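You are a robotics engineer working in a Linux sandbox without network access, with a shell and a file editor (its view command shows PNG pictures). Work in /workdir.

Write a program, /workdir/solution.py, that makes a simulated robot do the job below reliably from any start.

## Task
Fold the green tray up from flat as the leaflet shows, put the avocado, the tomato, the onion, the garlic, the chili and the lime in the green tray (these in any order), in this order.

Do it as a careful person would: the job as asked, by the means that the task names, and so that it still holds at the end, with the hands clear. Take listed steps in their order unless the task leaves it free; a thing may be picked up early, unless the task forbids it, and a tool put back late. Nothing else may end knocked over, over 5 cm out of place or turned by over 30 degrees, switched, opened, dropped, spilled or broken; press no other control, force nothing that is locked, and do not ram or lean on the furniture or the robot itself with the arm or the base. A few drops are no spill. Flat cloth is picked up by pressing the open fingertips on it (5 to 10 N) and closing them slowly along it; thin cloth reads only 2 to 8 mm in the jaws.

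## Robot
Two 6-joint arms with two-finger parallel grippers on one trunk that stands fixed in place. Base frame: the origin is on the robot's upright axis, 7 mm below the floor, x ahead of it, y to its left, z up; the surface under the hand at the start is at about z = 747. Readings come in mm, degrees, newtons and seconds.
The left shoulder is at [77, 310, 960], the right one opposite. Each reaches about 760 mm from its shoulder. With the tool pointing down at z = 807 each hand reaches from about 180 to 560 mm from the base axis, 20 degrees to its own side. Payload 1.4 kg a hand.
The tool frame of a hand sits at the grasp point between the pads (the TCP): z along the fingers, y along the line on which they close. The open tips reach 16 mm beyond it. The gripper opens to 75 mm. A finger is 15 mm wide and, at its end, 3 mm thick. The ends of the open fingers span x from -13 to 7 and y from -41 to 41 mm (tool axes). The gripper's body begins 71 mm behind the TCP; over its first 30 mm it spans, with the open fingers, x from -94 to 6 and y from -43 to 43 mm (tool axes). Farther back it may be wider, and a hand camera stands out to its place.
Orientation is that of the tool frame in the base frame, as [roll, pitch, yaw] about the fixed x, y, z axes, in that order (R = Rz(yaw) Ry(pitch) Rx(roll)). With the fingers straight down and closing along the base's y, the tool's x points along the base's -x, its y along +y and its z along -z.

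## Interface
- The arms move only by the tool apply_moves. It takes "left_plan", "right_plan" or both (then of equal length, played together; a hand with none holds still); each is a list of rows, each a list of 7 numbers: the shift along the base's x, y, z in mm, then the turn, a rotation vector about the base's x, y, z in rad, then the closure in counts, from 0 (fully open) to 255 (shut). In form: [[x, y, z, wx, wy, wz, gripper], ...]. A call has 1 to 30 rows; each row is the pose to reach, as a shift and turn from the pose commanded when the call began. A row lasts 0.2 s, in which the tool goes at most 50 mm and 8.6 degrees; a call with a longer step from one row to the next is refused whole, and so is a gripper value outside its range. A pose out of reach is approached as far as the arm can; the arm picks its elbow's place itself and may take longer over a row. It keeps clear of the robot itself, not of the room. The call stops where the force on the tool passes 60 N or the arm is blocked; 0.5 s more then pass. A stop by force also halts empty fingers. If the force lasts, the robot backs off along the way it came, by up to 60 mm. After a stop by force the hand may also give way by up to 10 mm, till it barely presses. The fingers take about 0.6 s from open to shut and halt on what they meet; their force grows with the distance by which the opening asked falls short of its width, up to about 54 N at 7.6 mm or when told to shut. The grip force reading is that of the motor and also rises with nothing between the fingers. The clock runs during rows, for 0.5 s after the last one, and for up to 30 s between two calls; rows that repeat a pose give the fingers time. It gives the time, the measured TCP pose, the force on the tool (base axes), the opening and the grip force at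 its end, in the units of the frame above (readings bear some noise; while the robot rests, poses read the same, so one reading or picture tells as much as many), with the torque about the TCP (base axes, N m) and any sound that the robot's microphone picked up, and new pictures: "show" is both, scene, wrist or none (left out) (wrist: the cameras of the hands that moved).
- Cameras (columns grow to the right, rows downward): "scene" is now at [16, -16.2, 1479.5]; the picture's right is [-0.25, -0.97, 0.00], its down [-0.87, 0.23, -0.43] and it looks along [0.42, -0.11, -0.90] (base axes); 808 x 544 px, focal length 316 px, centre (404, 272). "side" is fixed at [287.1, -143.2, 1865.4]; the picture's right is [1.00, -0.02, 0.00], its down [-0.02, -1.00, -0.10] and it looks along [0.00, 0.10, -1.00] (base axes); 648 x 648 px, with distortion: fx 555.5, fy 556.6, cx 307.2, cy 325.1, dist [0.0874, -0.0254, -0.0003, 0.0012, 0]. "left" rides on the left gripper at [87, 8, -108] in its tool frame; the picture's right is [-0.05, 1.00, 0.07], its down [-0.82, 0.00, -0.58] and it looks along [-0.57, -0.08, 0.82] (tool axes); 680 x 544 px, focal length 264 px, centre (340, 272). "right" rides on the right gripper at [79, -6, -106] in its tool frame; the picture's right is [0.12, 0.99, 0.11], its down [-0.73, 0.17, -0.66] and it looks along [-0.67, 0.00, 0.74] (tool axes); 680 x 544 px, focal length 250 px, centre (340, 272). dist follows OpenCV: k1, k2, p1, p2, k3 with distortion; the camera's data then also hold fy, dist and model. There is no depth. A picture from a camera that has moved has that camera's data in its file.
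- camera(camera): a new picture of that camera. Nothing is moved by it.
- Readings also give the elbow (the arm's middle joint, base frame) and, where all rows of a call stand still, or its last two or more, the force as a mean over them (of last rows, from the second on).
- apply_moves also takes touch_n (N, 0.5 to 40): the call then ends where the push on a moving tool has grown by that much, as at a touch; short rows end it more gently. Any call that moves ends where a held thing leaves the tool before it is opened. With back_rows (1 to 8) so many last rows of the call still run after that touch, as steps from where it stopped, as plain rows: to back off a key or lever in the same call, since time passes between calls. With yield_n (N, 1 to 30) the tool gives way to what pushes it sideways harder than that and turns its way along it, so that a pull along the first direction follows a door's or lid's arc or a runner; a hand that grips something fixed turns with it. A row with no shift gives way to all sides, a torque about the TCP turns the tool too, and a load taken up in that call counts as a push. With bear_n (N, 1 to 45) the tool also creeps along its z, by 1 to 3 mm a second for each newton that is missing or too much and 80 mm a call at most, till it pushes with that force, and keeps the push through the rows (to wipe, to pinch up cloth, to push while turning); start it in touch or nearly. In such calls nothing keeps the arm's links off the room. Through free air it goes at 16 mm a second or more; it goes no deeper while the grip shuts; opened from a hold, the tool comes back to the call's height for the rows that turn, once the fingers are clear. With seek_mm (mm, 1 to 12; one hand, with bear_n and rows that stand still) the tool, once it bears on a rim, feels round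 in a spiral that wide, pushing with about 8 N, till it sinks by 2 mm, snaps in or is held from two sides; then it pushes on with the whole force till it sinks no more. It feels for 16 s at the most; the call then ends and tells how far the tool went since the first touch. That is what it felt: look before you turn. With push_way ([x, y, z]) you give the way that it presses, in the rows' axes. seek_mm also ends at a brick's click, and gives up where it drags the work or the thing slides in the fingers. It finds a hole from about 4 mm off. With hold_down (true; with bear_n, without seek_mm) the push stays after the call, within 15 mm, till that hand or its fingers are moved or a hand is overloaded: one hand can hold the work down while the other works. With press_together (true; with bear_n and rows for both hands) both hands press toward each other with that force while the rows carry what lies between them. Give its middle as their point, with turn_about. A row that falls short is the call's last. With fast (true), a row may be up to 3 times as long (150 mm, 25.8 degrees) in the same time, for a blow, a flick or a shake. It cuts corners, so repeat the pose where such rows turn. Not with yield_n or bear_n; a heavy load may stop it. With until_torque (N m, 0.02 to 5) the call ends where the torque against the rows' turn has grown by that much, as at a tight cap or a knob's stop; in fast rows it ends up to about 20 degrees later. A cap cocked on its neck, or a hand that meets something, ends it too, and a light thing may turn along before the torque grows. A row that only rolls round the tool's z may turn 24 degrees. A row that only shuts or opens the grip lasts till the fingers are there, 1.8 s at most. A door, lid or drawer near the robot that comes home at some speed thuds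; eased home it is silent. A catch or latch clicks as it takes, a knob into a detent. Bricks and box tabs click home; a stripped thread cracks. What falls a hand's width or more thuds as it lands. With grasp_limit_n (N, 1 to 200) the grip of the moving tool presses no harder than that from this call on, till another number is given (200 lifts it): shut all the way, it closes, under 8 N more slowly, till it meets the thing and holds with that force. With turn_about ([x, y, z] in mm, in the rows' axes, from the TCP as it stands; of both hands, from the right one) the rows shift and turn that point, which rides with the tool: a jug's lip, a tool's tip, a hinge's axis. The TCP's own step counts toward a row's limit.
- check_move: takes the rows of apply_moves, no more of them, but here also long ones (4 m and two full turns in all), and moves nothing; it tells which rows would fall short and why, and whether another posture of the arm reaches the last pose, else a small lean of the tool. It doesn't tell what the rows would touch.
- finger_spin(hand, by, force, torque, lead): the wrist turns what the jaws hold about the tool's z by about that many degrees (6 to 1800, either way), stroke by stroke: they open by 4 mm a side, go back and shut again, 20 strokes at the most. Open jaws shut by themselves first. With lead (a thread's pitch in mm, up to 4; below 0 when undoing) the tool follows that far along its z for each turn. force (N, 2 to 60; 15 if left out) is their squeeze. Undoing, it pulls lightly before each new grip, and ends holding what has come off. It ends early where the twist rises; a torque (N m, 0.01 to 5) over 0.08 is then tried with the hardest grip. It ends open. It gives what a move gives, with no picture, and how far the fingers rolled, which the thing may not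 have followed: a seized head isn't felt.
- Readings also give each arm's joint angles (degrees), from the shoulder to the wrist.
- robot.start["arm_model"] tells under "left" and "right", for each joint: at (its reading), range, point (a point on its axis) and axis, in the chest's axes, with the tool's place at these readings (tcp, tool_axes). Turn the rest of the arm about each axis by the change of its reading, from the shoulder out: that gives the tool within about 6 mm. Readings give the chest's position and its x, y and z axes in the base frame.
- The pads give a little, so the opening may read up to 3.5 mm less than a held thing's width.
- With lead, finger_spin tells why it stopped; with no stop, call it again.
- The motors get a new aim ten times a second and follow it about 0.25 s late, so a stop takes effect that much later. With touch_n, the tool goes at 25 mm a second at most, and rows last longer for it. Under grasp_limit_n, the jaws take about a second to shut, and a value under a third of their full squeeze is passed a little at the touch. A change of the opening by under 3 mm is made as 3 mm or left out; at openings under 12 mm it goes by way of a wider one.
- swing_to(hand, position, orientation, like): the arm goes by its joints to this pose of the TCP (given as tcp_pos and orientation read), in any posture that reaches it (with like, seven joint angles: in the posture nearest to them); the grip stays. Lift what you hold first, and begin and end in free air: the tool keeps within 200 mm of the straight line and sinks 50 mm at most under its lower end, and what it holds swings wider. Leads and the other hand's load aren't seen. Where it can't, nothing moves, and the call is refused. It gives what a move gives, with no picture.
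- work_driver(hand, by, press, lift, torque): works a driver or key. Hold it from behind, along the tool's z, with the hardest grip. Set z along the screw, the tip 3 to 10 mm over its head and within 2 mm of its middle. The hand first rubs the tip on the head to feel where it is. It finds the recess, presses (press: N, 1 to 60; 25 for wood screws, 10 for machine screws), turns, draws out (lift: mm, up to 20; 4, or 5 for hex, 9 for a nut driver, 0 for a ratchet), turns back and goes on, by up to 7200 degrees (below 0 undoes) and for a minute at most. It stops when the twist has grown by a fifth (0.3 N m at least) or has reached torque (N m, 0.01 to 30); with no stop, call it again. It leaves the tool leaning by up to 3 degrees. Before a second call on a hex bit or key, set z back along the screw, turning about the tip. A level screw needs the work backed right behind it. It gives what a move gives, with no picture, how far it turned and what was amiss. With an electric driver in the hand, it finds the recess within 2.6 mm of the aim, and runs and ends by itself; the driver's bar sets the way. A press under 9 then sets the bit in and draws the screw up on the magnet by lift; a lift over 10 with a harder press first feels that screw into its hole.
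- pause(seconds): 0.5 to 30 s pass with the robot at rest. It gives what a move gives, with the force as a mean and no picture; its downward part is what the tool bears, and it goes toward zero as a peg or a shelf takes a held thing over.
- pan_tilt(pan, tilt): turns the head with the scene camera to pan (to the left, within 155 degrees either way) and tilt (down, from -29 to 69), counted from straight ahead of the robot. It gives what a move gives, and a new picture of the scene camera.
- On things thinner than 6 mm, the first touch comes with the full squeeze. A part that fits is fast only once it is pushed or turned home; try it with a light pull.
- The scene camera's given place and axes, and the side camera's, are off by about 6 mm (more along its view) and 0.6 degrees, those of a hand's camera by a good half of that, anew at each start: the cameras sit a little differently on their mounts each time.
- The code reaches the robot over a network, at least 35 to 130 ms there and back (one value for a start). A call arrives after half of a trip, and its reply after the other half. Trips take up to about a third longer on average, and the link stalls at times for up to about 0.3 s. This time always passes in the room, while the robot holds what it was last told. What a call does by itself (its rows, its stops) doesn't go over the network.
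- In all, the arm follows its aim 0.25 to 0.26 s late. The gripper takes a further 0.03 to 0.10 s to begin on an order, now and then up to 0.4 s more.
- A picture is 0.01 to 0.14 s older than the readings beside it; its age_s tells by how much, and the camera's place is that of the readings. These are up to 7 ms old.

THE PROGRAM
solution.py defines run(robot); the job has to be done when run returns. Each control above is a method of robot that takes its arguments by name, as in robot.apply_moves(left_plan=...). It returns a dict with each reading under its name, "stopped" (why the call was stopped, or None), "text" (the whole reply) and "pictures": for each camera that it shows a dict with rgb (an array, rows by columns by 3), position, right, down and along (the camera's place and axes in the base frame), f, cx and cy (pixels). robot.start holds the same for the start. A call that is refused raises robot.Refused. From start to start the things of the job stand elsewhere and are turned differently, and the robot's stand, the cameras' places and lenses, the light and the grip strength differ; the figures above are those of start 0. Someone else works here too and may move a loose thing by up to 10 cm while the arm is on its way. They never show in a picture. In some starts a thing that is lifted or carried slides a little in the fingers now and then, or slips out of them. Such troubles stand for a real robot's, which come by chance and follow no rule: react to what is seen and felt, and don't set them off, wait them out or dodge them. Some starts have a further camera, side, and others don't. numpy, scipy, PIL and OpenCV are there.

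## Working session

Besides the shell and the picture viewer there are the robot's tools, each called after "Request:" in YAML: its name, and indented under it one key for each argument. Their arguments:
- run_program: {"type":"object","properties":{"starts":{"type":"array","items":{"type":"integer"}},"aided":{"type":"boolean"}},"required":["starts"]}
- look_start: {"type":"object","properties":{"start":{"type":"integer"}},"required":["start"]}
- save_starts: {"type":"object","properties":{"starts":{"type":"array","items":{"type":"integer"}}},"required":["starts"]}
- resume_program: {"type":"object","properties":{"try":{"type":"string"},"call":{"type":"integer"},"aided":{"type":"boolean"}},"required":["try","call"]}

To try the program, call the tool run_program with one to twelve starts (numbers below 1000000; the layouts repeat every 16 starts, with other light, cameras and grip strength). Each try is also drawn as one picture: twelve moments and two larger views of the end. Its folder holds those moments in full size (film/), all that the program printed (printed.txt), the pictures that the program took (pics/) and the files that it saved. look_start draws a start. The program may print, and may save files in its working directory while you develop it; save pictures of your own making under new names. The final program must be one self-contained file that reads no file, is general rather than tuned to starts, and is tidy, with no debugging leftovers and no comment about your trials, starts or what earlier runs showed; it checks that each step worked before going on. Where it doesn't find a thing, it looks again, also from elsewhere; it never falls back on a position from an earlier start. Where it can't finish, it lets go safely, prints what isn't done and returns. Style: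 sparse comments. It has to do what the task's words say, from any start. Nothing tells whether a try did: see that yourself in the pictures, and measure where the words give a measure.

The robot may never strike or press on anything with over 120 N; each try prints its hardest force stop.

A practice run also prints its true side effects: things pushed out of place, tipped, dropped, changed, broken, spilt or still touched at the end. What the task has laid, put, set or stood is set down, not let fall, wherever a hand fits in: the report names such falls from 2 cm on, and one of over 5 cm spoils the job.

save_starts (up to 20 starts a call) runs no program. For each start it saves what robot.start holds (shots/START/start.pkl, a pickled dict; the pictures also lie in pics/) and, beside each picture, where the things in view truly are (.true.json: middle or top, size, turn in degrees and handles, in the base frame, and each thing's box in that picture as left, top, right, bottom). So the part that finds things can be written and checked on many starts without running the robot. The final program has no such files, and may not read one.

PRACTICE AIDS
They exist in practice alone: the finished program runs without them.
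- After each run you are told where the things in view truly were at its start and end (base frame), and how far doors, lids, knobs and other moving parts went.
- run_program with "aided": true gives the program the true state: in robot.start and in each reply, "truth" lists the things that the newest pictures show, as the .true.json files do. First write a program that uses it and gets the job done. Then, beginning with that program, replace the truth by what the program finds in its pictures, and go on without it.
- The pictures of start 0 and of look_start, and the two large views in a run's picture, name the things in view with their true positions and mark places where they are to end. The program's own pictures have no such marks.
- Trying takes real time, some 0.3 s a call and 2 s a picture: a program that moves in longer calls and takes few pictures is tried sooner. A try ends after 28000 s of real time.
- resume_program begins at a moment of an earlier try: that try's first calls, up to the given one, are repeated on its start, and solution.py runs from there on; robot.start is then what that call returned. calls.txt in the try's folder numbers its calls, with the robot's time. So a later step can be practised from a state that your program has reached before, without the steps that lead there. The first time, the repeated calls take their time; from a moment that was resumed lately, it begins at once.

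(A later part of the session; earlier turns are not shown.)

```bash
cd /workdir && cat src/40_motion.py src/50_scene.py
```

```text
# ---------------------------------------------------------------- moving

OPEN = 75.
TIP, CORNER = np.array([.5, 0, 16.]), np.array([5, 0, 16.])
WORLD = 0 * Z, np.eye(3)
Row = namedtuple('Row', 'p R width push step')


def rows_needed(start, end):
    return 1 + int(max(norm(end.p - start.p) / end.step, angle_between(end.R, start.R) / np.clip(end.step / 2.5, 2, 8),
                       norm((end.push - start.push)[:2]) / 3) - 1e-4)


def rows_between(start, end, count=None):
    spin = turn_of(end.R @ start.R.T)
    return [end._replace(p=start.p + t * (end.p - start.p), R=turn(t * spin) @ start.R, push=start.push + t * (end.push - start.push))
            for t in np.linspace(0, 1, 1 + (count or rows_needed(start, end)))[1:]]


class Arm:
    """Moves a point of the tool through waypoints, which are given in a frame and inherit what they leave out."""

    def __init__(self, body, hand):
        self.body, self.hand, self.side = body, hand, SIDE[hand]
        self.command, self.width, self.adrift = Row(*read_pose(body.reading, hand), OPEN, 0 * Z, 40.), OPEN, False
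        self.frame, self.point, self.R, self.queue, self.stance = WORLD, TIP, DOWN, [], None
        self.shoulder, self.sideways = CHEST + [60, 300 * self.side, 0], turn(-90 * self.side * Z) @ DOWN
        self.lens = (body.reading['pictures'][hand]['position'] - self.command.p) @ self.command.R

    @property
    def other(self):
        return self.body.arms[-self.side]

    def opening(self):
        return self.body.reading[self.hand + '_grip_width']

    def force(self):
        return self.body.reading[self.hand + '_wrist_force'] @ self.frame[1]

    def tool(self):
        return self.body.belief.tool(self.hand, self.body.reading)

    def where(self):
        (p, R), (origin, axes) = self.tool(), self.frame
        return (p + R @ self.point - origin) @ axes

    def use(self, frame=None):
        """Takes waypoints in this frame from now on; by default that of the tray as it now stands."""
        frame = frame or self.body.belief.tray()
        self.frame, self.R, self.point = frame, frame[1].T @ self.frame[1] @ self.R, TIP
        return self

    def joints(self, at, R, point=TIP, push=0 * Z):
        origin, axes = self.frame
        return self.body.belief.joints_for(self.hand, origin + axes @ (at - R @ point), axes @ R, axes @ push, point)

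    def row(self, at, R, push, step=40.):
        """The command for a waypoint. Where a joint would be at its end or the wrist would meet the leaflet, the hand leans."""
        (origin, axes), leaflet = self.frame, self.body.leaflet
        pivot = unit(np.cross(origin + axes @ at - self.shoulder, Z)) @ axes
        for lean in sorted(range(-20, 40), key=abs):
            q, room = self.joints(at, turn(lean * pivot) @ R, self.point, push)
            p, turned, points, spindles = forward(self.hand, q)
            if room > 3 and not (leaflet and leaflet.gap(points[4] + 50 * self.side * spindles[4]) < 66):
                return Row(p, turned, self.width, axes @ push, step)
        raise Failed('a place is out of reach for the %s arm' % self.hand)

    def reaching(self, at, R=DOWN):
        """The orientation R, leant away from the shoulder as far as it takes to reach a point in the room."""
        away = (at - self.shoulder) * [1, 1, 0]
        return turn(np.clip((norm(away) - 435) / 4, 0, 55) * np.cross(unit(away), Z)) @ R

    def add(self, at, R=None, point=None, push=0 * Z, width=None, step=40.):
        self.R = self.R if R is None else R
        self.point = self.point if point is None else point
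        self.width = self.width if width is None else width
        self.stance = None
        self.queue.append(self.row(at, self.R, push, step))

    def to(self, at, R=None, point=None, push=0 * Z, width=None, step=40., **options):
        self.add(at, R, point, push, width, step)
        return self.run(**options)

    def brace(self, at, press):
        """Presses on a spot, and from now on answers every sideways push of the other hand with an equal one."""
        self.to(at, push=-press * Z, step=8)
        self.stance = at, press

    def answer(self, push):
        (at, press), push = self.stance, push * [1, 1, 0] @ self.frame[1]
        return self.row(at, self.R, -max(norm(push) - 2, 0) * unit(push) - press * Z)

    def steady(self):
        """Draws what it presses on back to where that lay."""
        for force in (2, 3, 4.5, 6, 8) if self.stance else ():
            astray = self.frame[1] @ (self.where() - self.stance[0]) * [1, 1, 0]
            if norm(astray) < 9:
                break
            self.body.play({self: [self.answer((2 + force * share) * unit(astray)) for share in (.5, 1, 1, 1, 1, .5, 0)]})

    def grip(self, width, force):
        self.width = width
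        self.queue.append(self.command._replace(width=width))
        self.run(grasp_limit_n=force)
        return self.opening()

    def run(self, **options):
        """Plays the waypoints. Returns whether a touch that was asked for ended them."""
        while self.queue:
            rows = [row for leg in zip([self.command] + self.queue, self.queue) for row in rows_between(*leg)]
            plans, self.queue = {self: rows[:30]}, rows[30:]
            if self.other.stance and any(row.push[:2].any() for row in [self.command] + rows[:30]):
                plans[self.other] = [self.other.answer(row.push) for row in rows[:30]]
            reply = self.body.play(plans, **options)
            if 'held thing left' in reply['text']:
                row = re.search(r'stopped in row (\d+)', reply['text'])
                self.queue = rows[min(int(row[1]) if row else 30, len(rows)) - 1:]
                if self.other.stance:
                    self.other.brace(*self.other.stance)
            elif reply['stopped']:
                self.queue = []
                if 'touch_n' not in options:
                    raise Failed(reply['stopped'])
                return True
        return False

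    def rise(self, height):
        """Goes straight up till the fingertips are at least that high over the table."""
        if self.stance:
            self.to(self.stance[0] + 4 * Z, step=3)
        self.use(WORLD)
        at, level = self.where(), self.body.belief.tray()[0][2] + height
        if at[2] < level - 5:
            self.to([at[0], at[1], level])

    def park(self):
        self.rise(130)
        rest = np.array([300, 470 * self.side, self.body.belief.tray()[0][2] + 210])
        if norm(self.where() - rest) > 15:
            self.to(rest, DOWN)


class Body:
    def __init__(self, robot):
        self.robot, self.reading, self.belief = robot, robot.start, Belief()
        self.arms = {SIDE[hand]: Arm(self, hand) for hand in HANDS}
        self.clicks, self.things, self.surveyed, self.packed, self.lifted, self.empty_spots = 0, {}, {}, {}, set(), []
        self.leaflet = self.table_edge = self.workplace = self.stage = self.failed_grasps = None

    def call(self, control, **arguments):
        try:
            reply = getattr(self.robot, control)(**arguments)
        except self.robot.Refused as refusal:
            raise Failed(refusal) from None
        if 'time_s' in reply:
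            self.reading = reply
        self.clicks += sum(line.count('click') for line in reply['text'].splitlines() if line.startswith('heard'))
        return reply

    def play(self, plans, **options):
        for arm, rows in plans.items():
            if lead_in := rows_between(arm.command, rows[0])[:-1]:
                self.play({arm: lead_in})
        for arm, rows in plans.items():
            options[arm.hand + '_plan'] = [[*(row.p - arm.command.p), *(turn_of(row.R @ arm.command.R.T) * RAD),
                                            255 * (1 - row.width / OPEN)] for row in rows]
        before, reply = self.reading, self.call('apply_moves', **options)
        for arm, rows in plans.items():
            arm.command = rows[-1]
        for arm in self.arms.values():
            arm.adrift |= bool(reply['stopped']) or arm.hand + ' hand out of reach' in reply['text']
            if reply['stopped'] or arm.adrift and norm(arm.force()) < 4:
                arm.command = Row(*read_pose(before if arm.stance else reply, arm.hand), arm.command.width, 0 * Z, 40.)
                arm.adrift = arm.tool()[0][2] < self.belief.x[2] + 85
        return reply

    def run_both(self):
        """Plays both arms' waypoints in step."""
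        plans = {arm: [arm.command] for arm in self.arms.values()}
        while all(arm.queue for arm in plans):
            legs = [(rows[-1], arm.queue.pop(0)) for arm, rows in plans.items()]
            count = max(rows_needed(*leg) for leg in legs)
            for rows, leg in zip(plans.values(), legs):
                rows += rows_between(*leg, count)
        for i in range(1, max(map(len, plans.values())), 30):
            if stop := self.play({arm: rows[i:i + 30] for arm, rows in plans.items()})['stopped']:
                raise Failed(stop)

    def park(self):
        for arm in sorted(self.arms.values(), key=lambda a: -a.tool()[0][2]):
            arm.park()

    def let_go(self):
        for arm in self.arms.values():
            arm.queue, arm.stance = [], None
        for arm in self.arms.values():
            if arm.opening() > 4:
                arm.grip(min(arm.opening() + 25, OPEN), 200)
        self.park()

    def view(self, camera):
        return self.belief.place(View(camera, {**self.reading, **self.call('camera', camera=camera)}))

    def look(self, camera, shift=.5, ranges=None):
        view = self.view(camera)
        self.belief.update(view, shift, ranges)
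        return view


# ---------------------------------------------------------------- the table and the things on it

# Longest radius, half width, height over width; redness and blueness beside the card's, brightness beside the table's.
KINDS = {'garlic': (23, 23, .8, (.47, .24, .1)), 'avocado': (56, 28, .95, (.36, 0, -1.05)),
         'tomato': (27, 27, .78, (1.35, -.25, -1)), 'onion': (25, 25, 1, (1.04, .4, -1.15)),
         'lime': (27, 23, .96, (.29, -.7, 0)), 'chili': (47, 12, .85, (0, -.36, -.4))}
# Length of the blunt end over that of the thin end, slope of the axis, distance from the widest place to the best hold.
TAPERED = {'avocado': (.6, 15, 0), 'chili': (.45, 6, 9)}
DECK_HIDES = 210.  # up to this x the robot's own deck hides the table from the head
LEAFLET_UP = np.array([sin(30), 0, cos(30)])
LEAFLET = Solid([y * Y + v * LEAFLET_UP for y in (-214, 214) for v in (0, 306)] + box([190], (-214, 214), [0]))
LEAFLET_INK = np.array([y * Y + v * LEAFLET_UP for y, v in ((-128.5, 64), (25, 71), (155, 193))])


def disc(radius):
    return cv2.getStructuringElement(cv2.MORPH_ELLIPSE, (2 * int(radius) + 1,) * 2)


def blur(image, sigma):
    return cv2.GaussianBlur(image, (0, 0), sigma)


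def unlikeness(colours):
    return np.stack([norm((colours - np.float32(kind[3])) * np.float32([1, .7, .4])) for kind in KINDS.values()], -1)


def search_tray(belief, view):
    """Finds the tray, as far as it is folded, anywhere in a picture of the head camera."""
    level, pitch = belief.x[2], 6
    xs, ys = np.arange(-60, 1000, pitch), np.arange(-750, 751, pitch)
    plane = np.reshape(box(xs, ys, [level]), (len(xs), len(ys), 3))
    red = sample(view.colour[..., 0], view.project(plane))
    card = np.percentile(red[40:-50, 60:-60], 8)
    green = (np.clip((card + .24 - red) / .1, -1, 1) * view.shows(plane)).astype(np.float32)
    best = -np.inf, None
    for yaw in range(-90, 90, 2):
        shape = np.zeros((101, 101), np.uint8)
        for solid in panel_solids(pose_panels(belief.x[:3], turn(yaw * Z), belief.x[belief.FOLD])):
            flat = (view.on_level(view.project(solid.points), level) - belief.x[:3])[:, 1::-1] / pitch + 50
            cv2.fillConvexPoly(shape, cv2.convexHull(flat.round().astype(np.int32)), 1)
        pattern = 2 * shape.astype(np.float32) - cv2.dilate(shape, disc(5))
        _, score, _, (col, row) = cv2.minMaxLoc(cv2.matchTemplate(green, pattern, cv2.TM_CCORR))
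        best = max(best, (score / abs(pattern).sum(), (xs[row + 50], ys[col + 50], yaw)))
    if best[0] > .4:
        belief.forget(belief.TRAY[[0, 1, 3]], [25, 25, 6], best[1])
    return best[0] > .4


def find_leaflet(view, level):
    """The leaflet's board, placed by its three dark green drawings."""
    ink = cv2.erode((view.colour[..., 0] < view.card[0] + .24).astype(np.uint8), disc(1))
    _, _, stats, centres = cv2.connectedComponentsWithStats(ink)
    areas = stats[:, cv2.CC_STAT_AREA] * (stats[:, cv2.CC_STAT_AREA] < 5000)
    triples = np.reshape(list(itertools.permutations(centres[areas >= max(60, np.sort(areas)[-12:][0])], 3)), (-1, 3, 2))
    seen = view.on_level(triples, level + LEAFLET_INK[:, 2:]) @ [1, 1j, 0]
    drawn = LEAFLET_INK @ [1, 1j, 0]
    spin = np.exp(1j * np.angle(seen @ np.conj(drawn - drawn.mean())))
    feet = seen - spin[:, None] * drawn
    error = feet.std(1) + 100 * (spin.real < .3)
    if error.min(initial=np.inf) < 15:
        foot = feet[error.argmin()].mean()
        return LEAFLET.placed(np.array([foot.real, foot.imag, level]), turn(np.angle(spin[error.argmin()], deg=True) * Z))


def find_table_edge(belief, view):
    """The table's near edge as a direction into the table and a distance along that."""
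    origin, card = belief.x[:3], view.cover(panel_solids(belief.panels()), 12).astype(np.float32)
    along, edges = np.arange(-400, 401, 10.), [(.06, X, DECK_HIDES)]
    for yaw in np.arange(-35, 35.1, .5):
        inward, sideways, _ = turn(yaw * Z).T
        points = origin - np.arange(90, 300, 2.)[:, None, None] * inward + along[:, None] * sideways
        uv = view.project(points)
        colours, plain = sample(view.colour, uv), ((sample(card, uv) == 0) & (points[..., 0] > DECK_HIDES))[2:-2]
        steps = np.sort(np.where(plain, norm(colours[4:] - colours[:-4]), 9), axis=1)
        step = steps[np.arange(len(steps)), plain.sum(1) // 4] * (plain.sum(1) > 25)
        edges.append((step.max(), inward, points[2 + step.argmax(), 0] @ inward))
    return max(edges, key=lambda e: e[0])[1:]


class Thing:
    """A vegetable, taken as two half ellipsoids that meet where it is widest."""

    def __init__(self, name, centre, axes, radii, doubt=0.):
        self.name, self.centre, self.axes, self.radii, self.doubt = name, centre, axes, radii, doubt
        ratio, _, offset = TAPERED.get(name, (1, 0, 0))
        self.blunt = radii * [ratio, 1, 1]
        self.middle, self.waist = centre + axes @ (radii - self.blunt) / 2, centre + offset * axes[:, 0]

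    def placed(self, p, R=np.eye(3)):
        return Thing(self.name, p + R @ self.centre, R @ self.axes, self.radii, self.doubt)

    def seen_from(self, p, R):
        return self.placed(-p @ R, R.T)

    def radii_towards(self, local):
        return np.where(local[..., :1] < 0, self.blunt, self.radii)

    def extent(self, direction):
        local = direction @ self.axes
        return norm(local * self.radii_towards(local))

    def surface(self):
        return self.centre + BALL * self.radii_towards(BALL) @ self.axes.T

    def gap(self, points):
        local = (points - self.centre) @ self.axes
        return norm(local) * (1 - 1 / (norm(local / self.radii_towards(local)) + 1e-9))

    def graze(self, eye, rays):
        """By how much each ray misses the surface."""
        start, way, misses = (eye - self.centre) @ self.axes, rays @ self.axes, []
        for radii in (self.radii, self.blunt):
            nearest = start - way * (way @ (start / radii ** 2) / norm(way / radii) ** 2)[:, None]
            scaled = nearest / self.radii_towards(nearest)
            misses.append((norm(scaled) - 1) / norm(unit(scaled) / self.radii_towards(nearest)))
        return np.min(misses, axis=0)


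def fit_thing(view, name, outline, middle, level, spread, surveyed):
    """Fits a kind of thing to an outline. spread: how unsure the table's level is; surveyed: the thing as the head saw it."""
    (a, b, ratio, _), slope = KINDS[name], turn(TAPERED.get(name, (1, 0))[1] * Y)
    rays, at = view.rays(outline), view.on_level(middle, level + b * ratio)
    spread = np.hypot(spread, max(norm(at - view.eye) - 130, 0) / 16) if view.name in HANDS else .5
    yaw = np.angle((((view.on_level(outline, at[2]) - at) @ [1, 1j, 0]) ** 2).sum(), deg=True) / 2

    def thing(shape):
        radii = np.exp(shape[[3, 4, 4]] + shape[6] * Z) * [a, b, b * ratio]
        return Thing(name, np.array([*shape[:2], level + spread * shape[5] + radii[2]]), turn(shape[2] * Z) @ slope, radii)

    def misfit(shape):
        guess, usual = thing(shape), (*shape[3:] * [14, 14, 1, 20], 25 * (shape[3] - shape[4]), sin(shape[2] - yaw) / 2)
        shift = (guess.middle - surveyed.middle)[:2] / 6 if surveyed and norm(at - surveyed.middle) < 45 else (0, 0)
        return np.r_[np.arcsinh(guess.graze(view.eye, rays) * norm(at - view.eye) / norm(guess.centre - view.eye) / 1.5), usual, shift]

    fits = [least_squares(misfit, [*at[:2], start, .02, 0, 0, 0], x_scale=[1, 1, 5, .03, .03, .3, .03], max_nfev=30, ftol=1e-4)
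            for start in (yaw, yaw + 180)[:1 + (name in TAPERED)]]
    fit = min(fits, key=lambda f: f.cost)
    found = thing(fit.x)
    found.doubt = np.mean(abs(fit.fun[:len(rays)])) / 2 + 2 * abs(fit.x[3:5]).sum()
    return found


def in_tray(belief, points, margin=0):
    origin, axes = belief.tray()
    return (abs((points - origin) @ axes)[..., :2] < INSIDE - margin).all(-1)


class Tabletop:
    """A picture, prepared for finding vegetables on the table and in the folded tray."""

    def __init__(self, view, belief, leaflet):
        self.view, self.level = view, belief.x[2]
        uv = np.stack(np.meshgrid(*map(np.arange, view.size)), -1)
        card, self.hidden = view.cover(panel_solids(belief.panels()), 3), view.cover(view.robot + [leaflet] * bool(leaflet), 5)
        self.colour = view.colour - np.float32([*view.card[:2], 0])
        self.grain = 3 if view.name in HANDS else 1
        table = self.table_colour(view.on_level(uv[::4, ::4], self.level) - belief.x[:3], ~(card | self.hidden)[::4, ::4])
        tray = in_tray(belief, view.on_level(uv, self.level + WALL), 3) & belief.finished
        change = np.where(tray[..., None], self.colour * np.float32([1, 1, 0]), self.colour - table)
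        self.hidden |= card & ~tray
        self.colour = np.maximum(self.colour - table * np.float32(Z), np.float32([-9, -.8, -1.3]))
        detail = blur(abs(blur(view.colour[..., 2], .4 * self.grain) - blur(view.colour[..., 2], 1 + .5 * self.grain)), self.grain)
        rough = (detail > .004 + 2.2 * np.median(detail[~self.hidden])) & ~tray
        self.bare = (norm(blur(change, 1) * [1, 1, .15]) < .12) & ~rough
        self.bold = norm(change * [1, 1, .3]) > .21
        unlike = unlikeness(blur(self.colour, self.grain))
        pale = (blur(change @ np.float32([0, 1.4, .6]), .8) > .07) & (change[..., 2] > -.5)
        pale = np.where(tray, self.bold & (unlike.argmin(-1) == 0), pale)
        bluish = blur(change @ np.float32([-.8, 1, 0]), .6 + .4 * self.grain) * ~tray
        ribbed = cv2.erode(cv2.dilate((rough & ~self.hidden).astype(np.uint8), disc(2 * self.grain)), disc(3 * self.grain + 1)) > 0
        self.faint = [pale, bluish > .04, bluish > .1, ribbed]
        self.masks = [self.bold] + [self.bold & (unlike[..., 1:].argmin(-1) == k) & ~(pale & tray) for k in range(5)]

    def table_colour(self, spots, plain):
        """The colour that the bare table would have at each pixel."""
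        small = self.colour[::4, ::4]
        plain = plain & (abs(spots[..., 0] - 150) < 450) & (abs(spots[..., 1]) < 800)
        sure = plain & (abs(spots[..., 0] - 180) < 280) & (abs(spots[..., 1]) < 520)
        table = usual = np.median(small[sure] if sure.sum() > 300 else small.reshape(-1, 3), axis=0)
        for tolerance, span in ((.1, 4), (.06, 2.5)):
            weights = (plain & (norm((small - table) * [1, 1, .35]) < tolerance)).astype(np.float32)[..., None]
            sums = blur(np.dstack([(small - usual) * weights, weights]), span * (1 + self.grain))
            table = usual + sums[..., :3] / (sums[..., 3:] + .01)
        return cv2.resize(table, tuple(self.view.size))

    def outlines(self):
        """The outlines of whatever stands out, both whole and split by colour, with their areas and possible kinds."""
        for mask, whole, kinds in [(m, m, ['garlic']) for m in self.faint] + [(m, self.bold, KINDS) for m in self.masks]:
            core = (mask & ~self.hidden).astype(np.uint8)
            core = cv2.morphologyEx(cv2.morphologyEx(core, cv2.MORPH_CLOSE, disc(self.grain)), cv2.MORPH_OPEN, disc(self.grain))
            core |= cv2.dilate(core, disc(2)) & whole & ~self.hidden
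            for contour in cv2.findContours(core, cv2.RETR_LIST, cv2.CHAIN_APPROX_NONE)[0]:
                if (area := -cv2.contourArea(contour, oriented=True)) > 15:
                    yield contour[::max(1, len(contour) // 50), 0], area, kinds

    def candidates(self, level, spread, surveyed):
        view = self.view
        for outline, area, kinds in self.outlines():
            middle, outward = outline.mean(0), unit(np.roll(outline, 2, 0) - np.roll(outline, -2, 0))[:, ::-1] * [1, -1]
            at = view.on_level(middle, self.level + 20)
            scale = view.f / ((at - view.eye) @ view.axes[:, 2])
            if not (0 < scale < 4 and 200 < area / scale ** 2 < 12000 and 175 < at[0] < 950 and abs(at[1]) < 700):
                continue
            beside, ring = (tuple(np.clip(outline + r * outward + .5, 0, view.size - 1).astype(int).T[::-1]) for r in (2.5, 4 + 12 * scale))
            step = norm((sample(view.colour, outline + 2 * outward) - sample(view.colour, outline - 3 * outward)) * [1, 1, .3])
            sharp = view.inside(outline) & ~self.hidden[beside] & ~self.bold[beside] & (step > .55 * np.median(step))
            bare = (self.bare[ring] & ~self.hidden[ring]).sum() / max((~self.hidden[ring]).sum(), 1)
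            unlike = unlikeness(np.median(sample(self.colour, (outline + middle) / 2), axis=0))
            shading = np.ptp(np.percentile(sample(view.colour[..., 2], .6 * outline + .4 * middle), (15, 85)))
            for name, amiss in zip(kinds, unlike):
                if sharp.mean() > .3 and bare > .3 and shading > .02 and amiss < min(unlike.min() + .6, 1):
                    thing = fit_thing(view, name, (outline + .3 * outward)[sharp], middle, level, spread, surveyed.get(name))
                    filled = area / cv2.contourArea(cv2.convexHull(view.project(thing.surface()).astype(np.float32)))
                    thing.doubt += 1 - bare + .5 * (1 - sharp.mean()) + 1.5 * amiss + max(3 - shading / .02, 0) + max(1.5 - 2.5 * filled, 0)
                    yield thing


def identify(body, view, level=None):
    """The vegetables in a picture, by name. Of two likely ones, that nearer to where it was last seen counts."""
    belief, found, close_up = body.belief, {}, view.name in HANDS
    level, spread = (level, 1) if level else (belief.x[2] - 2 * close_up, 3.5)
    candidates = list(Tabletop(view, belief, body.leaflet).candidates(level, spread, body.surveyed))
    for thing in candidates:
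        thing.doubt += 3 * (thing.name not in body.lifted and in_tray(belief, thing.centre))
        if last := body.things.get(thing.name):
            away = norm(thing.middle - last.middle)
            thing.doubt += min(away / 150, 1.2 if close_up or thing.name in body.packed else .3) + 3 * (close_up and away > 150)
        thing.doubt += sum(norm(thing.centre - spot) < 40 for spot in body.empty_spots)
    for thing in sorted(candidates, key=lambda t: t.doubt):
        if thing.doubt < 2.8 and all(min(other.gap(thing.centre), thing.gap(other.centre)) > 2 for other in found.values()):
            found.setdefault(thing.name, thing)
    return found


def head_views(body):
    """Turns the head to ever other views of the table, with the arms out of the way."""
    body.park()
    for pan, tilt, reach in ((0, 62, None), (25, 55, (230, 620)), (-25, 55, (420, 650))):
        for arm in body.arms.values() if reach else ():
            arm.use(WORLD).to([reach[0], reach[1] * arm.side, body.belief.x[2] + 230], DOWN)
        body.call('pan_tilt', pan=pan, tilt=tilt)
        yield body.view('scene')


def sight_tray(belief, view):
    return belief.update(view, 3) or search_tray(belief, view) and belief.update(view)


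def find_tray(body):
    for view in head_views(body):
        if search_tray(body.belief, view) and body.belief.update(view):
            return
    raise Failed('the tray was not found')


def survey(body):
    """Finds the tray, the leaflet, the table's edge and the vegetables."""
    belief, found, body.surveyed = body.belief, {}, {}
    for view in head_views(body):
        sight_tray(belief, view)
        body.leaflet = find_leaflet(view, belief.x[2]) or body.leaflet
        body.table_edge = body.table_edge or find_table_edge(belief, view)
        found.update({n: thing for n, thing in identify(body, view).items() if n not in found or thing.doubt < found[n].doubt})
        if body.leaflet and all(n in body.packed or n in found and found[n].doubt < 2 for n in KINDS):
            break
    for name, thing in found.items():
        if in_tray(belief, thing.centre):
            body.packed[name] = thing.seen_from(*belief.tray())
        else:
            body.packed.pop(name, None)
    body.things, body.surveyed = {**{n: thing.placed(*belief.tray()) for n, thing in body.packed.items()}, **found}, found
```

```bash
cd /workdir && cat src/55_slide.py src/60_fold.py
```

```text
# ---------------------------------------------------------------- laying the blank ready

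def calibrate(body, arm):
    """Looks at the flat blank from several postures, which shows how far the arm's readings are off."""
    belief, s = body.belief, arm.side
    for along, height, yaw, lean in ((90, 110, 0, (0, 0)), (20, 70, 0, (-15, -20)), (130, 70, 20, (15, 15)), (0, 70, 50, (-25, 0)),
                                     (110, 80, 90, (15, -10)), (20, 60, 90, (0, 25)), (60, 40, 90, (-20, 0))):
        origin, axes = belief.tray()
        at = origin + axes @ [np.clip(370 - origin[0], -85, 0), s * along, height]
        R = turn([s * lean[0], lean[1], 0]) @ turn(-s * yaw * Z) @ DOWN
        for _ in range(8):
            if arm.use(WORLD).joints(at, R)[1] > 6:
                arm.to(at, R, width=0)
                belief.sight_fingertips(body.look(arm.hand, .05))
                break
            at = at + 25 * unit([160 - at[0], 300 * s - at[1], 0]) + 4 * Z
    arm.park()


def plan_slide(body):
    """A way (rows of x, y, yaw) past the other things to where both arms can fold the blank."""
    pitch, half = np.array([8, 10, 2.5]), np.array([20, 20, 24])
    poses = body.belief.x[[0, 1, 3]] + (np.stack(np.indices(2 * half + 1), -1) - half) * pitch
    middle, spin = poses @ [1, 1j, 0], np.exp(1j * poses[..., 2] * RAD)

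    def placed(x, y):
        at = middle + spin * (x + 1j * y)
        return np.stack([at.real, at.imag, np.full(at.shape, body.belief.x[2])], -1)

    def overlap(point, radius, areas):
        at = (point @ [1, 1j, 0] - middle) / spin
        beyond = [np.stack([abs(at.real) - x, abs(at.imag) - y], -1) for x, y in areas]
        return np.maximum(radius - np.min([norm(np.maximum(b, 0)) + np.minimum(b.max(-1), 0) for b in beyond], axis=0), 0)

    blank, work = ((140, 212), (88, 246)), ((144, 216), (92, 250), (30, 276), (168, 110))
    toll, crowding = np.zeros(middle.shape), []
    for thing in body.things.values():
        ends = [thing.centre + (thing.extent(way) - thing.radii[1]) * way for way in (thing.axes[:, 0], -thing.axes[:, 0])]
        toll += np.max([overlap(end, thing.radii[1] + 8, blank) for end in ends], axis=0) ** 2 / 20
        crowding.append(np.max([overlap(end, thing.radii[1] + 12, work) for end in ends], axis=0))
    if body.leaflet:
        foot = np.linspace(*body.leaflet.points[[0, 2]], 18)
        toll += np.max([overlap(point, 25, blank) for point in foot], axis=0) ** 2 / 4
    inward, edge = body.table_edge
    overhang = np.max([edge - placed(-HALF_WIDTH, y) @ inward for y in (-100, 100)], axis=0)
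    wall, ear, floor = ([norm((placed(x, s * y) - [60, 300 * s, 0])[..., :2]) for s in (1, -1)]
                        for x, y in ((140, 90), (120, 193), (45, 115)))
    if body.stage == 'far wall':
        faults = [overhang - 28, np.min(wall, axis=0) - 462, 2 * (348 - poses[..., 0])]
    else:
        faults = [overhang + 10, np.max(ear, axis=0) - 485, np.max(floor, axis=0) - 485, 2 * (384 - poses[..., 0]), *crowding]
    faults += [1.5 * (abs(poses[..., 2]) - 3), poses[..., 0] - 400]
    steps = norm(np.stack(np.indices((3, 3, 3)), -1) - 1) * 4
    cost = np.full(toll.shape, 1e9)
    cost[tuple(half)] = 0
    for _ in range(40):
        cost = np.minimum(cost, grey_erosion(cost, structure=-steps, mode='nearest') + toll)
    total = cost + toll + sum(np.maximum(fault, 0) ** 2 for fault in faults)
    cells = [np.add(np.unravel_index(total[1:-1, 1:-1, 1:-1].argmin(), 2 * half - 1), 1)]
    cost = np.pad(cost, 1, constant_values=np.inf)
    while (cells[-1] != half).any():
        around = cost[tuple(slice(i, i + 3) for i in cells[-1])] + np.where(steps, steps, np.inf)
        cells.append(cells[-1] + np.unravel_index(around.argmin(), around.shape) - 1)
    return np.array([poses[tuple(cell)] for cell in cells[::-1]])


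def feel_for_slot(arm, at, across):
    """Taps beside a slot, then to and fro over it till the fingertip sinks deeper."""
    levels = []
    for shift in (-9, 0, -2, 2, -4, 4):
        spot = at + shift * across
        arm.to(spot + 9 * Z, step=8)
        arm.to(spot + (spot - arm.where()) @ across * across, push=-4 * Z, step=3)
        levels.append(arm.where()[2])
        if levels[0] - levels[-1] > 1.5:
            return
        arm.add(spot + 6 * Z, step=8)
    arm.to(at, push=-4 * Z, step=3)


def slide_blank(body, way, press=4):
    """Slides the blank with a fingertip of each hand in a slot, or on its floor once the slots are built over."""
    belief, tracks, frame = body.belief, {}, body.belief.tray()
    way = uniform_filter1d(np.pad(np.repeat(way, 3, axis=0), ((4, 4), (0, 0)), 'edge'), 9, axis=0)

    def posture(arm, at, yaw):
        pitch = max(np.clip((at[0] - 290) / 3, 0, 16), (norm((at - arm.shoulder)[:2]) - 435) / 4)
        return turn(yaw * Z) @ turn(10 * arm.side * X) @ turn(-pitch * Y) @ DOWN

    for s, arm in body.arms.items():
        flat = max(belief.angle('outer', s), belief.angle('ear', 1, s), belief.angle('ear', -1, s)) < 8
        spots = [SLOT * [sx, s, 0] for sx in (-1, 1) if sx < 0 or belief.angle('wall', 1) < 15] if flat else [(-15, 90 * s, 0)]
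        choices = [(spot, np.array([[x, y, belief.x[2]] + turn(yaw * Z) @ spot for x, y, yaw in way])) for spot in spots]
        spot, track = min(choices, key=lambda c: max(abs(norm((c[1] - arm.shoulder)[:, :2]) - 350).max(), 420 - c[1][:, 0].min()))
        arm.rise(100)
        fingertip = CORNER - flat * s * (OPEN + 3) / 2 * Y
        arm.to(track[0] + 100 * Z, posture(arm, track[0], way[0, 2]), fingertip, width=flat * OPEN, grasp_limit_n=200)
        arm.to(track[0] + 62 * Z)
        if not body.look(arm.hand, 3).fits or strayed(belief, frame):
            return
        origin, axes = belief.tray()
        backlash = flat * np.clip((track - track[0]) * X / 2, -9, 9)
        tracks[arm] = origin + axes @ spot + track - track[0] + backlash
        if flat:
            feel_for_slot(arm, tracks[arm][0], s * axes[:, 1])
        else:
            arm.to(tracks[arm][0], push=-press * Z, step=6)
    for arm, track in tracks.items():
        for last, at, yaw in zip(track, track[1:], way[1:, 2]):
            hold = 2 * arm.side * turn(yaw * Z)[:, 1] - press * Z
            arm.add(at, posture(arm, at, yaw), push=hold + .6 * press * (at - last) / max(norm(at - last), 2.5))
        for share in np.linspace(1, 0, 10):  # the wrists lag under the drag and catch up as the press eases
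            arm.add(at, push=share * hold)
        for height in (.5, 1, 1.5, 2, 3, 4, 6, 10, 30, 65, 100):
            arm.add(at + height * Z)
    body.run_both()
    belief.x[[0, 1, 3]] = way[-1]
    if not all([body.look('left', 20).fits, body.look('right', 2).fits]):
        find_tray(body)


def lay_ready(body):
    lag = 0
    for _ in range(4):
        survey(body)
        way = plan_slide(body)
        if len(way) <= 2:
            break
        way += np.linspace(0, np.clip(way[-1] - way[0], -lag, lag), len(way))
        slide_blank(body, way)
        lag = np.minimum(abs(way[-1] - body.belief.x[[0, 1, 3]]) * .6, [10, 10, 4])
    body.workplace = body.belief.tray()


# ---------------------------------------------------------------- folding

# How a panel is pried up. Rows: its angle, the hand's roll, the opening, the push inwards and upwards.
WALL_COURSE = np.array([(0, 19, 66, 13, 4), (12, 19, 60, 15, 4), (28, 19, 54, 15, 2), (60, 10, 30, 11, 0), (88, 10, 30, 8, 0)])
FLAP_COURSE = np.array([(0, 19, 40, 6, 2), (8, 24, 40, 5.5, 2.5), (25, 40, 40, 4, 2.5), (50, 40, 40, 4, 2), (64, 30, 35, 4, 1)])


def leaning_out(arm, angle):
    return turn(-angle * arm.side * X) @ arm.sideways


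def at_end(arm, inward, height):
    """A point on the tray's middle line, given from the fold of the end wall on the arm's side."""
    return np.array([0, arm.side * (HALF_LENGTH - inward), height])


def inspect(body, arm, ranges, sx=0):
    """Looks along the tray from beyond its end, where the walls, the ears and the end flap all show."""
    for attempt in range(4):
        if attempt:
            body.belief.blur(body.belief.FOLD, 7)
        if attempt > 1:
            find_tray(body)
        arm.rise(105)
        arm.other.steady()
        vantage = [30 * sx, arm.side * (170 + 15 * abs(sx)), 110 + 15 * attempt]
        arm.use().to(vantage, leaning_out(arm, 15 + 7 * abs(sx)), width=0, grasp_limit_n=200)
        if body.look(arm.hand, 6, ranges).fits:
            return
    raise Failed('the tray does not look as it should')


def strayed(belief, frame):
    """Whether the tray has slid well away from where it stood."""
    origin, axes = belief.tray()
    return norm(origin - frame[0]) > 18 or angle_between(axes, frame[1]) > 7


def hold_down(body, arm, x, y, roll=0):
    """Keeps the tray in place with a fingertip on its floor."""
    spot = np.array([x, y, CARD])
    if strayed(body.belief, body.workplace):
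        lay_ready(body)
    if not arm.stance or norm(arm.stance[0] - spot) > 1 or strayed(body.belief, arm.frame):
        arm.other.park()
        inspect(body, arm, {})
        arm.use().to(spot + 100 * Z, turn(roll * Y) @ leaning_out(arm, 35 if roll else 27), CORNER)
        arm.to(spot + 12 * Z)
        arm.to(spot - Z, step=6)
        arm.brace(spot, 30)


def pry(body, arm, fold, edge, upright, lean, course, effort, press):
    """Lifts a panel by its free edge till it keeps a bend. The fingertip bites on the edge with one corner and
    rocks onto its other corner, which raises the edge far enough for the pad to scoop it up."""
    out, across, length = unit((edge - fold) * [1, 1, 0]), upright[:, 0], norm(edge - fold)
    rest, top = max(np.arcsin(edge[2] / length) / RAD, 0), course[-1][0]

    def pose(angle, gap, below, push=None, rocked=1., step=40.):
        roll, width, inward, up = (np.interp(angle, course[:, 0], column) for column in course.T[1:])
        inward, up = push or (effort * inward, up)
        yaw, roll, tilt = (np.interp(rocked, (0, .5, 1), v) for v in ((9, 9, -1), (9, 9, roll), (-5, 15, lean)))
        arm.add(fold + (length * cos(angle) + gap) * out + max(length * sin(angle) - below, 0) * Z,
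                turn(yaw * np.cross(across, out)) @ turn(roll * np.cross(Z, out)) @ turn(tilt * np.cross(Z, across)) @ upright,
                CORNER + width / 2 * (out @ upright), up * Z - inward * out, width, step)
        return arm

    rocking, low = (0, .5, .8, 1) if edge[2] < 6 else [1], edge[2] < 9
    arm.rise(90)
    arm.use()
    pose(rest, 10, min(edge[2] - 85, -22), (0, 0)).run()
    pose(rest, 10, -22, (0, 0)).run()
    body.look(arm.hand, 1)
    arm.use()
    pose(rest, 7, -8, (0, 0), rocking[0]).run()
    pose(rest, 7, 11, (0, -5 * low), rocking[0], 5).run()
    press -= np.clip(arm.force()[2] - 8.5, -3, 4)
    for rocked in rocking:
        pose(rest, 0, 11, (13 * effort, -press) if low else None, rocked, 6).run()
    for angle in np.linspace(rest + 5, top, 14):
        pose(angle, -angle * length / 2000, np.interp(angle, (8, 35), (np.clip(edge[2], 3, 11), 11)), step=4)
    arm.run()
    for share in (.8, .6, .45):
        pose(top * share, 4, 11, (0, 0), step=12)
    pose(top * .45, 18, -15, (0, 0), step=12).run()


def crease_wall(body, arm, sx, y, far):
    """Folds a started wall far over and holds it there, so that it springs back to nearly upright."""
    rest = body.belief.angle('wall', sx)

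    def behind(angle):
        return np.array([sx * (HALF_WIDTH + 42 * cos(angle) + 5 * sin(angle)), y, 1.5 + 42 * sin(angle) - 3 * cos(angle)])

    def under_edge(angle, gap):
        return np.array([sx * (HALF_WIDTH + WALL * cos(angle) + gap), y, WALL * sin(angle) - 14])

    def rolled(angle):
        return turn(sx * np.clip((angle - 80) / 3, 0, 20) * Y) @ leaning_out(arm, 28)

    arm.rise(85)
    arm.grip(0, 200)
    arm.use().to([*under_edge(rest, 14)[:2], 85], rolled(0), CORNER)
    arm.add(under_edge(rest, 14), step=20)
    for angle in np.arange(rest, 80, 10):
        arm.add(under_edge(angle, 5), push=-4 * sx * X, step=8)
    for angle in np.linspace(90, far, 7):
        arm.add(behind(angle), rolled(angle), push=8 * np.array([-sx * sin(angle), 0, cos(angle)]), step=10)
    arm.to(behind(far), push=np.array([-sx * 6, 0, -14]), step=8)
    body.call('pause', seconds=10)
    for angle in np.linspace(far - 6, 60, 6):
        arm.add(behind(angle), rolled(angle), step=15)
    arm.to(behind(60) + 50 * Z)
    inspect(body, arm, {('wall', sx): (10, 110), ('ear', sx, 1): (-45, 5), ('ear', sx, -1): (-45, 5)}, sx)


def fold_ear(body, arm, sx, far):
    """Sweeps an ear well past square, so that it stays turned in."""
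    wall, rest = body.belief.angle('wall', sx), body.belief.angle('ear', sx, arm.side)

    def behind(angle, along=52, up=20):
        return np.array([sx * (HALF_WIDTH + up * cos(wall) - along * sin(angle) * sin(wall)), arm.side * (EAR_ROOT + along * cos(angle)),
                         1.5 + up * sin(wall) + along * sin(angle) * cos(wall)])

    def rolled(angle):  # the tip has to lead: a push on the ear's top would dig its foot into the card
        return turn(sx * np.interp(angle, (-30, 0, 55, 100), (5, 22, 22, 0)) * Y) @ leaning_out(arm, 25)

    arm.rise(90)
    arm.use().to([*behind(rest - 25)[:2], 90], rolled(rest - 25), width=0, grasp_limit_n=200)
    arm.add(behind(rest - 25) + 5 * Z, step=20)
    for stretch in np.array_split([*np.linspace(rest - 10, far, 12), far, far], 4):
        for angle in stretch:
            push = np.array([-2 * sx * cos(angle), -2 * arm.side * sin(angle), 1.5 * (5 < angle < 90)])
            arm.add(behind(angle), rolled(angle), push=push, step=12)
        arm.run()
        if norm(arm.force()) > 13:
            break
    for angle in np.linspace(angle, angle / 3, 7):
        arm.add(behind(angle), step=15)
    arm.to([*behind(angle)[:2], 95])
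    inspect(body, arm, {('ear', sx, arm.side): (-20, 110)})


def roll_over(arm):
    """Sweeps the flap up and over the ears with the back of a finger, and ends with the jaws astride the double wall."""
    def sweep(inward, height, width, ahead, up):
        arm.add(at_end(arm, inward, height), DOWN, TIP - arm.side * (width / 2 + 1.5) * Y, up * Z - arm.side * ahead * Y, width, 6)

    arm.rise(110)
    arm.use().to(at_end(arm, -124, 115), DOWN, width=0, grasp_limit_n=200)
    arm.add(at_end(arm, -126, 25), step=20)
    for waypoint in ((-120, 6, 0, 0, 0), (-108, 6, 0, 2, 0), (-99, 27, 0, 3, 1), (-87, 46, 0, 4, 1), (-72, 63, 0, 4, 1), (-54, 75, 0, 4, 1),
                     (-26, 79, 0, 4, 0), (0, 82, 0, 4, 0), (20, 80, 30, 4, 0), (34, 72, 58, 3, -2)):
        sweep(*waypoint)
    for _ in range(3):  # the sweep drives the ears inwards; easing off lets them spring back from under the flap
        for waypoint in ((38, 68, 64, 0, -2), (39, 60, 64, -2, -4), (38, 50, 63, -2, -4)):
            sweep(*waypoint)
            arm.run()
        if arm.force()[2] < 11:
            break
    for inward, height, width, down in ((36, 42, 52, 4), (32, 34, 36, 4), (26, 27, 28, 4), (30, 20, 33, 1), (30, 10, 33, 1)):
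        sweep(inward, height, width, 0, -down)
        arm.run()
        if arm.force()[2] > 20:
            return False
    return True


def gather(arm):
    """Does the same for a flap that is curled already: one finger pushes its wall upright, the other comes down on the curl."""
    arm.rise(110)
    arm.use()
    for inward, height, roll, width, ahead in ((-66, 100, 35, 72, 0), (-64, 20, 35, 72, 0), (-35, 29, 35, 72, 2), (-2, 40, 35, 72, 5),
                                               (-2, 42, 35, 48, 5), (-2, 37, 15, 42, 4), (-2, 28, 0, 32, 3), (-3, 11, 0, 33, 0)):
        arm.to(at_end(arm, inward, height), turn(-roll * arm.side * X) @ DOWN, TIP + arm.side * width / 2 * Y,
               -arm.side * ahead * Y, width, 30 if height > 90 else 7)
        if arm.force()[2] > 20:
            return False
    return True


def lock_tabs(arm):
    """Squeezes the double wall till its tabs stand over their slots, lets them sink in and presses them home."""
    def rock(inward, height):
        for angle in (6, -6, 0):  # rocking lets the inner wall creep along the pad
            arm.add(at_end(arm, inward, height), turn(angle * Y) @ DOWN, step=5)
        arm.run()

    for width in (33, 28, 23, 18, 14):
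        arm.add(at_end(arm, width / 2 - 2, 11), point=TIP, width=width, step=6)
    for _ in range(5):
        arm.to(at_end(arm, 6, 11), width=0, step=2, grasp_limit_n=200)
        rock(4, 12)
        if arm.opening() < 10.5:
            break
        arm.grip(arm.opening() + 4, 200)
    closed = 6 < arm.grip(0, 10) < 12
    if closed:
        rock(3.4, 4)
    arm.to(at_end(arm, 3.4, 8), step=6)
    arm.grip(40, 200)
    return closed


def press_rim(arm):
    arm.grip(0, 200)
    for inward in (3.4, -1, 8):
        arm.use().to(at_end(arm, inward, 80), arm.sideways)
        arm.to(at_end(arm, inward, 59), step=6)
        arm.to(at_end(arm, inward, 57), push=-10 * Z, step=6)
        if arm.force()[2] > 5:
            arm.to(at_end(arm, inward, 57), push=-26 * Z, step=6)
            arm.to(at_end(arm, inward, 59), step=6)
            break
    arm.rise(90)


def until(done, steps, trouble):
    """Yields one step after another while the work is not done."""
    for step in steps:
        if done():
            return
        yield step
    if not done():
        raise Failed(trouble)


def raise_wall(body, sx):
    body.stage = 'far wall' if sx > 0 else 'the rest'
    lay_ready(body)
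    belief, (origin, axes) = body.belief, body.workplace
    arm = body.arms[1 if origin[1] + 140 * sx * axes[1, 0] > 0 else -1]
    y = arm.side * np.clip((160 if sx > 0 else 50) - arm.side * origin[1], -55, 95)
    hold = body, arm.other, -18 * sx, y - 12 * arm.side, -22 * sx
    for effort in until(lambda: belief.angle('wall', sx) > 32, (1, 1, 1.15, .9, 1.25, 1.1), 'a long wall would not come up'):
        hold_down(*hold)
        edge = belief.folded(('wall', sx), [sx * (HALF_WIDTH + WALL), y, 0])
        pry(body, arm, np.array([sx * HALF_WIDTH, y, 0]), edge, arm.sideways, 28, WALL_COURSE, effort, 8)
        inspect(body, arm, {('wall', sx): (0, 85)}, sx)
    for depth in until(lambda: belief.angle('wall', sx) > 79, (144, 147, 150, 154), 'a long wall does not stay up'):
        hold_down(*hold)
        crease_wall(body, arm, sx, y, depth)


def end_spans(sy, outer, rim, inner, walls, ears):
    return {('outer', sy): outer, ('rim', sy): rim, ('inner', sy): inner, ('wall', 1): walls, ('wall', -1): walls,
            ('ear', 1, sy): ears, ('ear', -1, sy): ears}


def start_flap(body, arm):
    for press in until(lambda: body.belief.angle('outer', arm.side) > 8, (5, 3, 7, 1, 5), 'an end flap would not come up'):
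        hold_down(body, arm.other, 0, -85 * arm.side)
        edge = body.belief.folded(('inner', arm.side), at_end(arm, -FLAP, 0))
        pry(body, arm, at_end(arm, 0, 0), edge, DOWN, 18, FLAP_COURSE, .95, press)
        inspect(body, arm, end_spans(arm.side, (0, 70), (-5, 55), (-3, 8), (76, 88), (60, 76)))


def tuck_ears(body, arm):
    hold_down(body, arm.other, 0, -85 * arm.side)
    inspect(body, arm, {('ear', sx, arm.side): (-45, 100) for sx in (1, -1)})
    for sx in (1, -1):
        for depth in until(lambda: body.belief.angle('ear', sx, arm.side) > 72, (140, 150, 158), 'an ear does not stay in'):
            hold_down(body, arm.other, 0, -85 * arm.side)
            fold_ear(body, arm, sx, depth)


def close_end(body, arm):
    belief, sy, clicks, rolled = body.belief, arm.side, body.clicks, False
    spans = end_spans(sy, (0, 100), (-45, 140), (30, 60), (80, 90), (70, 95))

    def locked():
        return body.clicks >= clicks + 2

    hold_down(body, arm.other, 0, -85 * sy)
    inspect(body, arm, spans)
    for _ in until(locked, range(4), 'the tabs of the %s end did not click home' % arm.hand):
        start_flap(body, arm)
        hold_down(body, arm.other, 0, -85 * sy)
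        curled = belief.angle('rim', sy) + belief.angle('inner', sy) > (55 if rolled else 85)
        rolled = (gather if curled else roll_over)(arm)
        if not rolled:
            arm.grip(OPEN, 200)
        elif lock_tabs(arm):
            inspect(body, arm, dict.fromkeys(spans, (88, 91)))
            press_rim(arm)
        inspect(body, arm, {} if locked() else spans)


def persist(step, body, *arguments):
    """Takes a step, and after a mishap lets go and begins it anew."""
    for last in (False, False, True):
        try:
            return step(body, *arguments)
        except Failed as trouble:
            if last:
                raise
            print('Beginning a step anew: %s.' % trouble)
            body.let_go()


def fold_tray(body):
    find_tray(body)
    for arm in body.arms.values():
        persist(calibrate, body, arm)
    for sx in (1, -1):
        persist(raise_wall, body, sx)
    for step, sides in ((tuck_ears, (1, -1)), (start_flap, (-1, 1)), (close_end, (1, -1))):
        for side in sides:
            persist(step, body, body.arms[side])
    body.belief.finished = True
```

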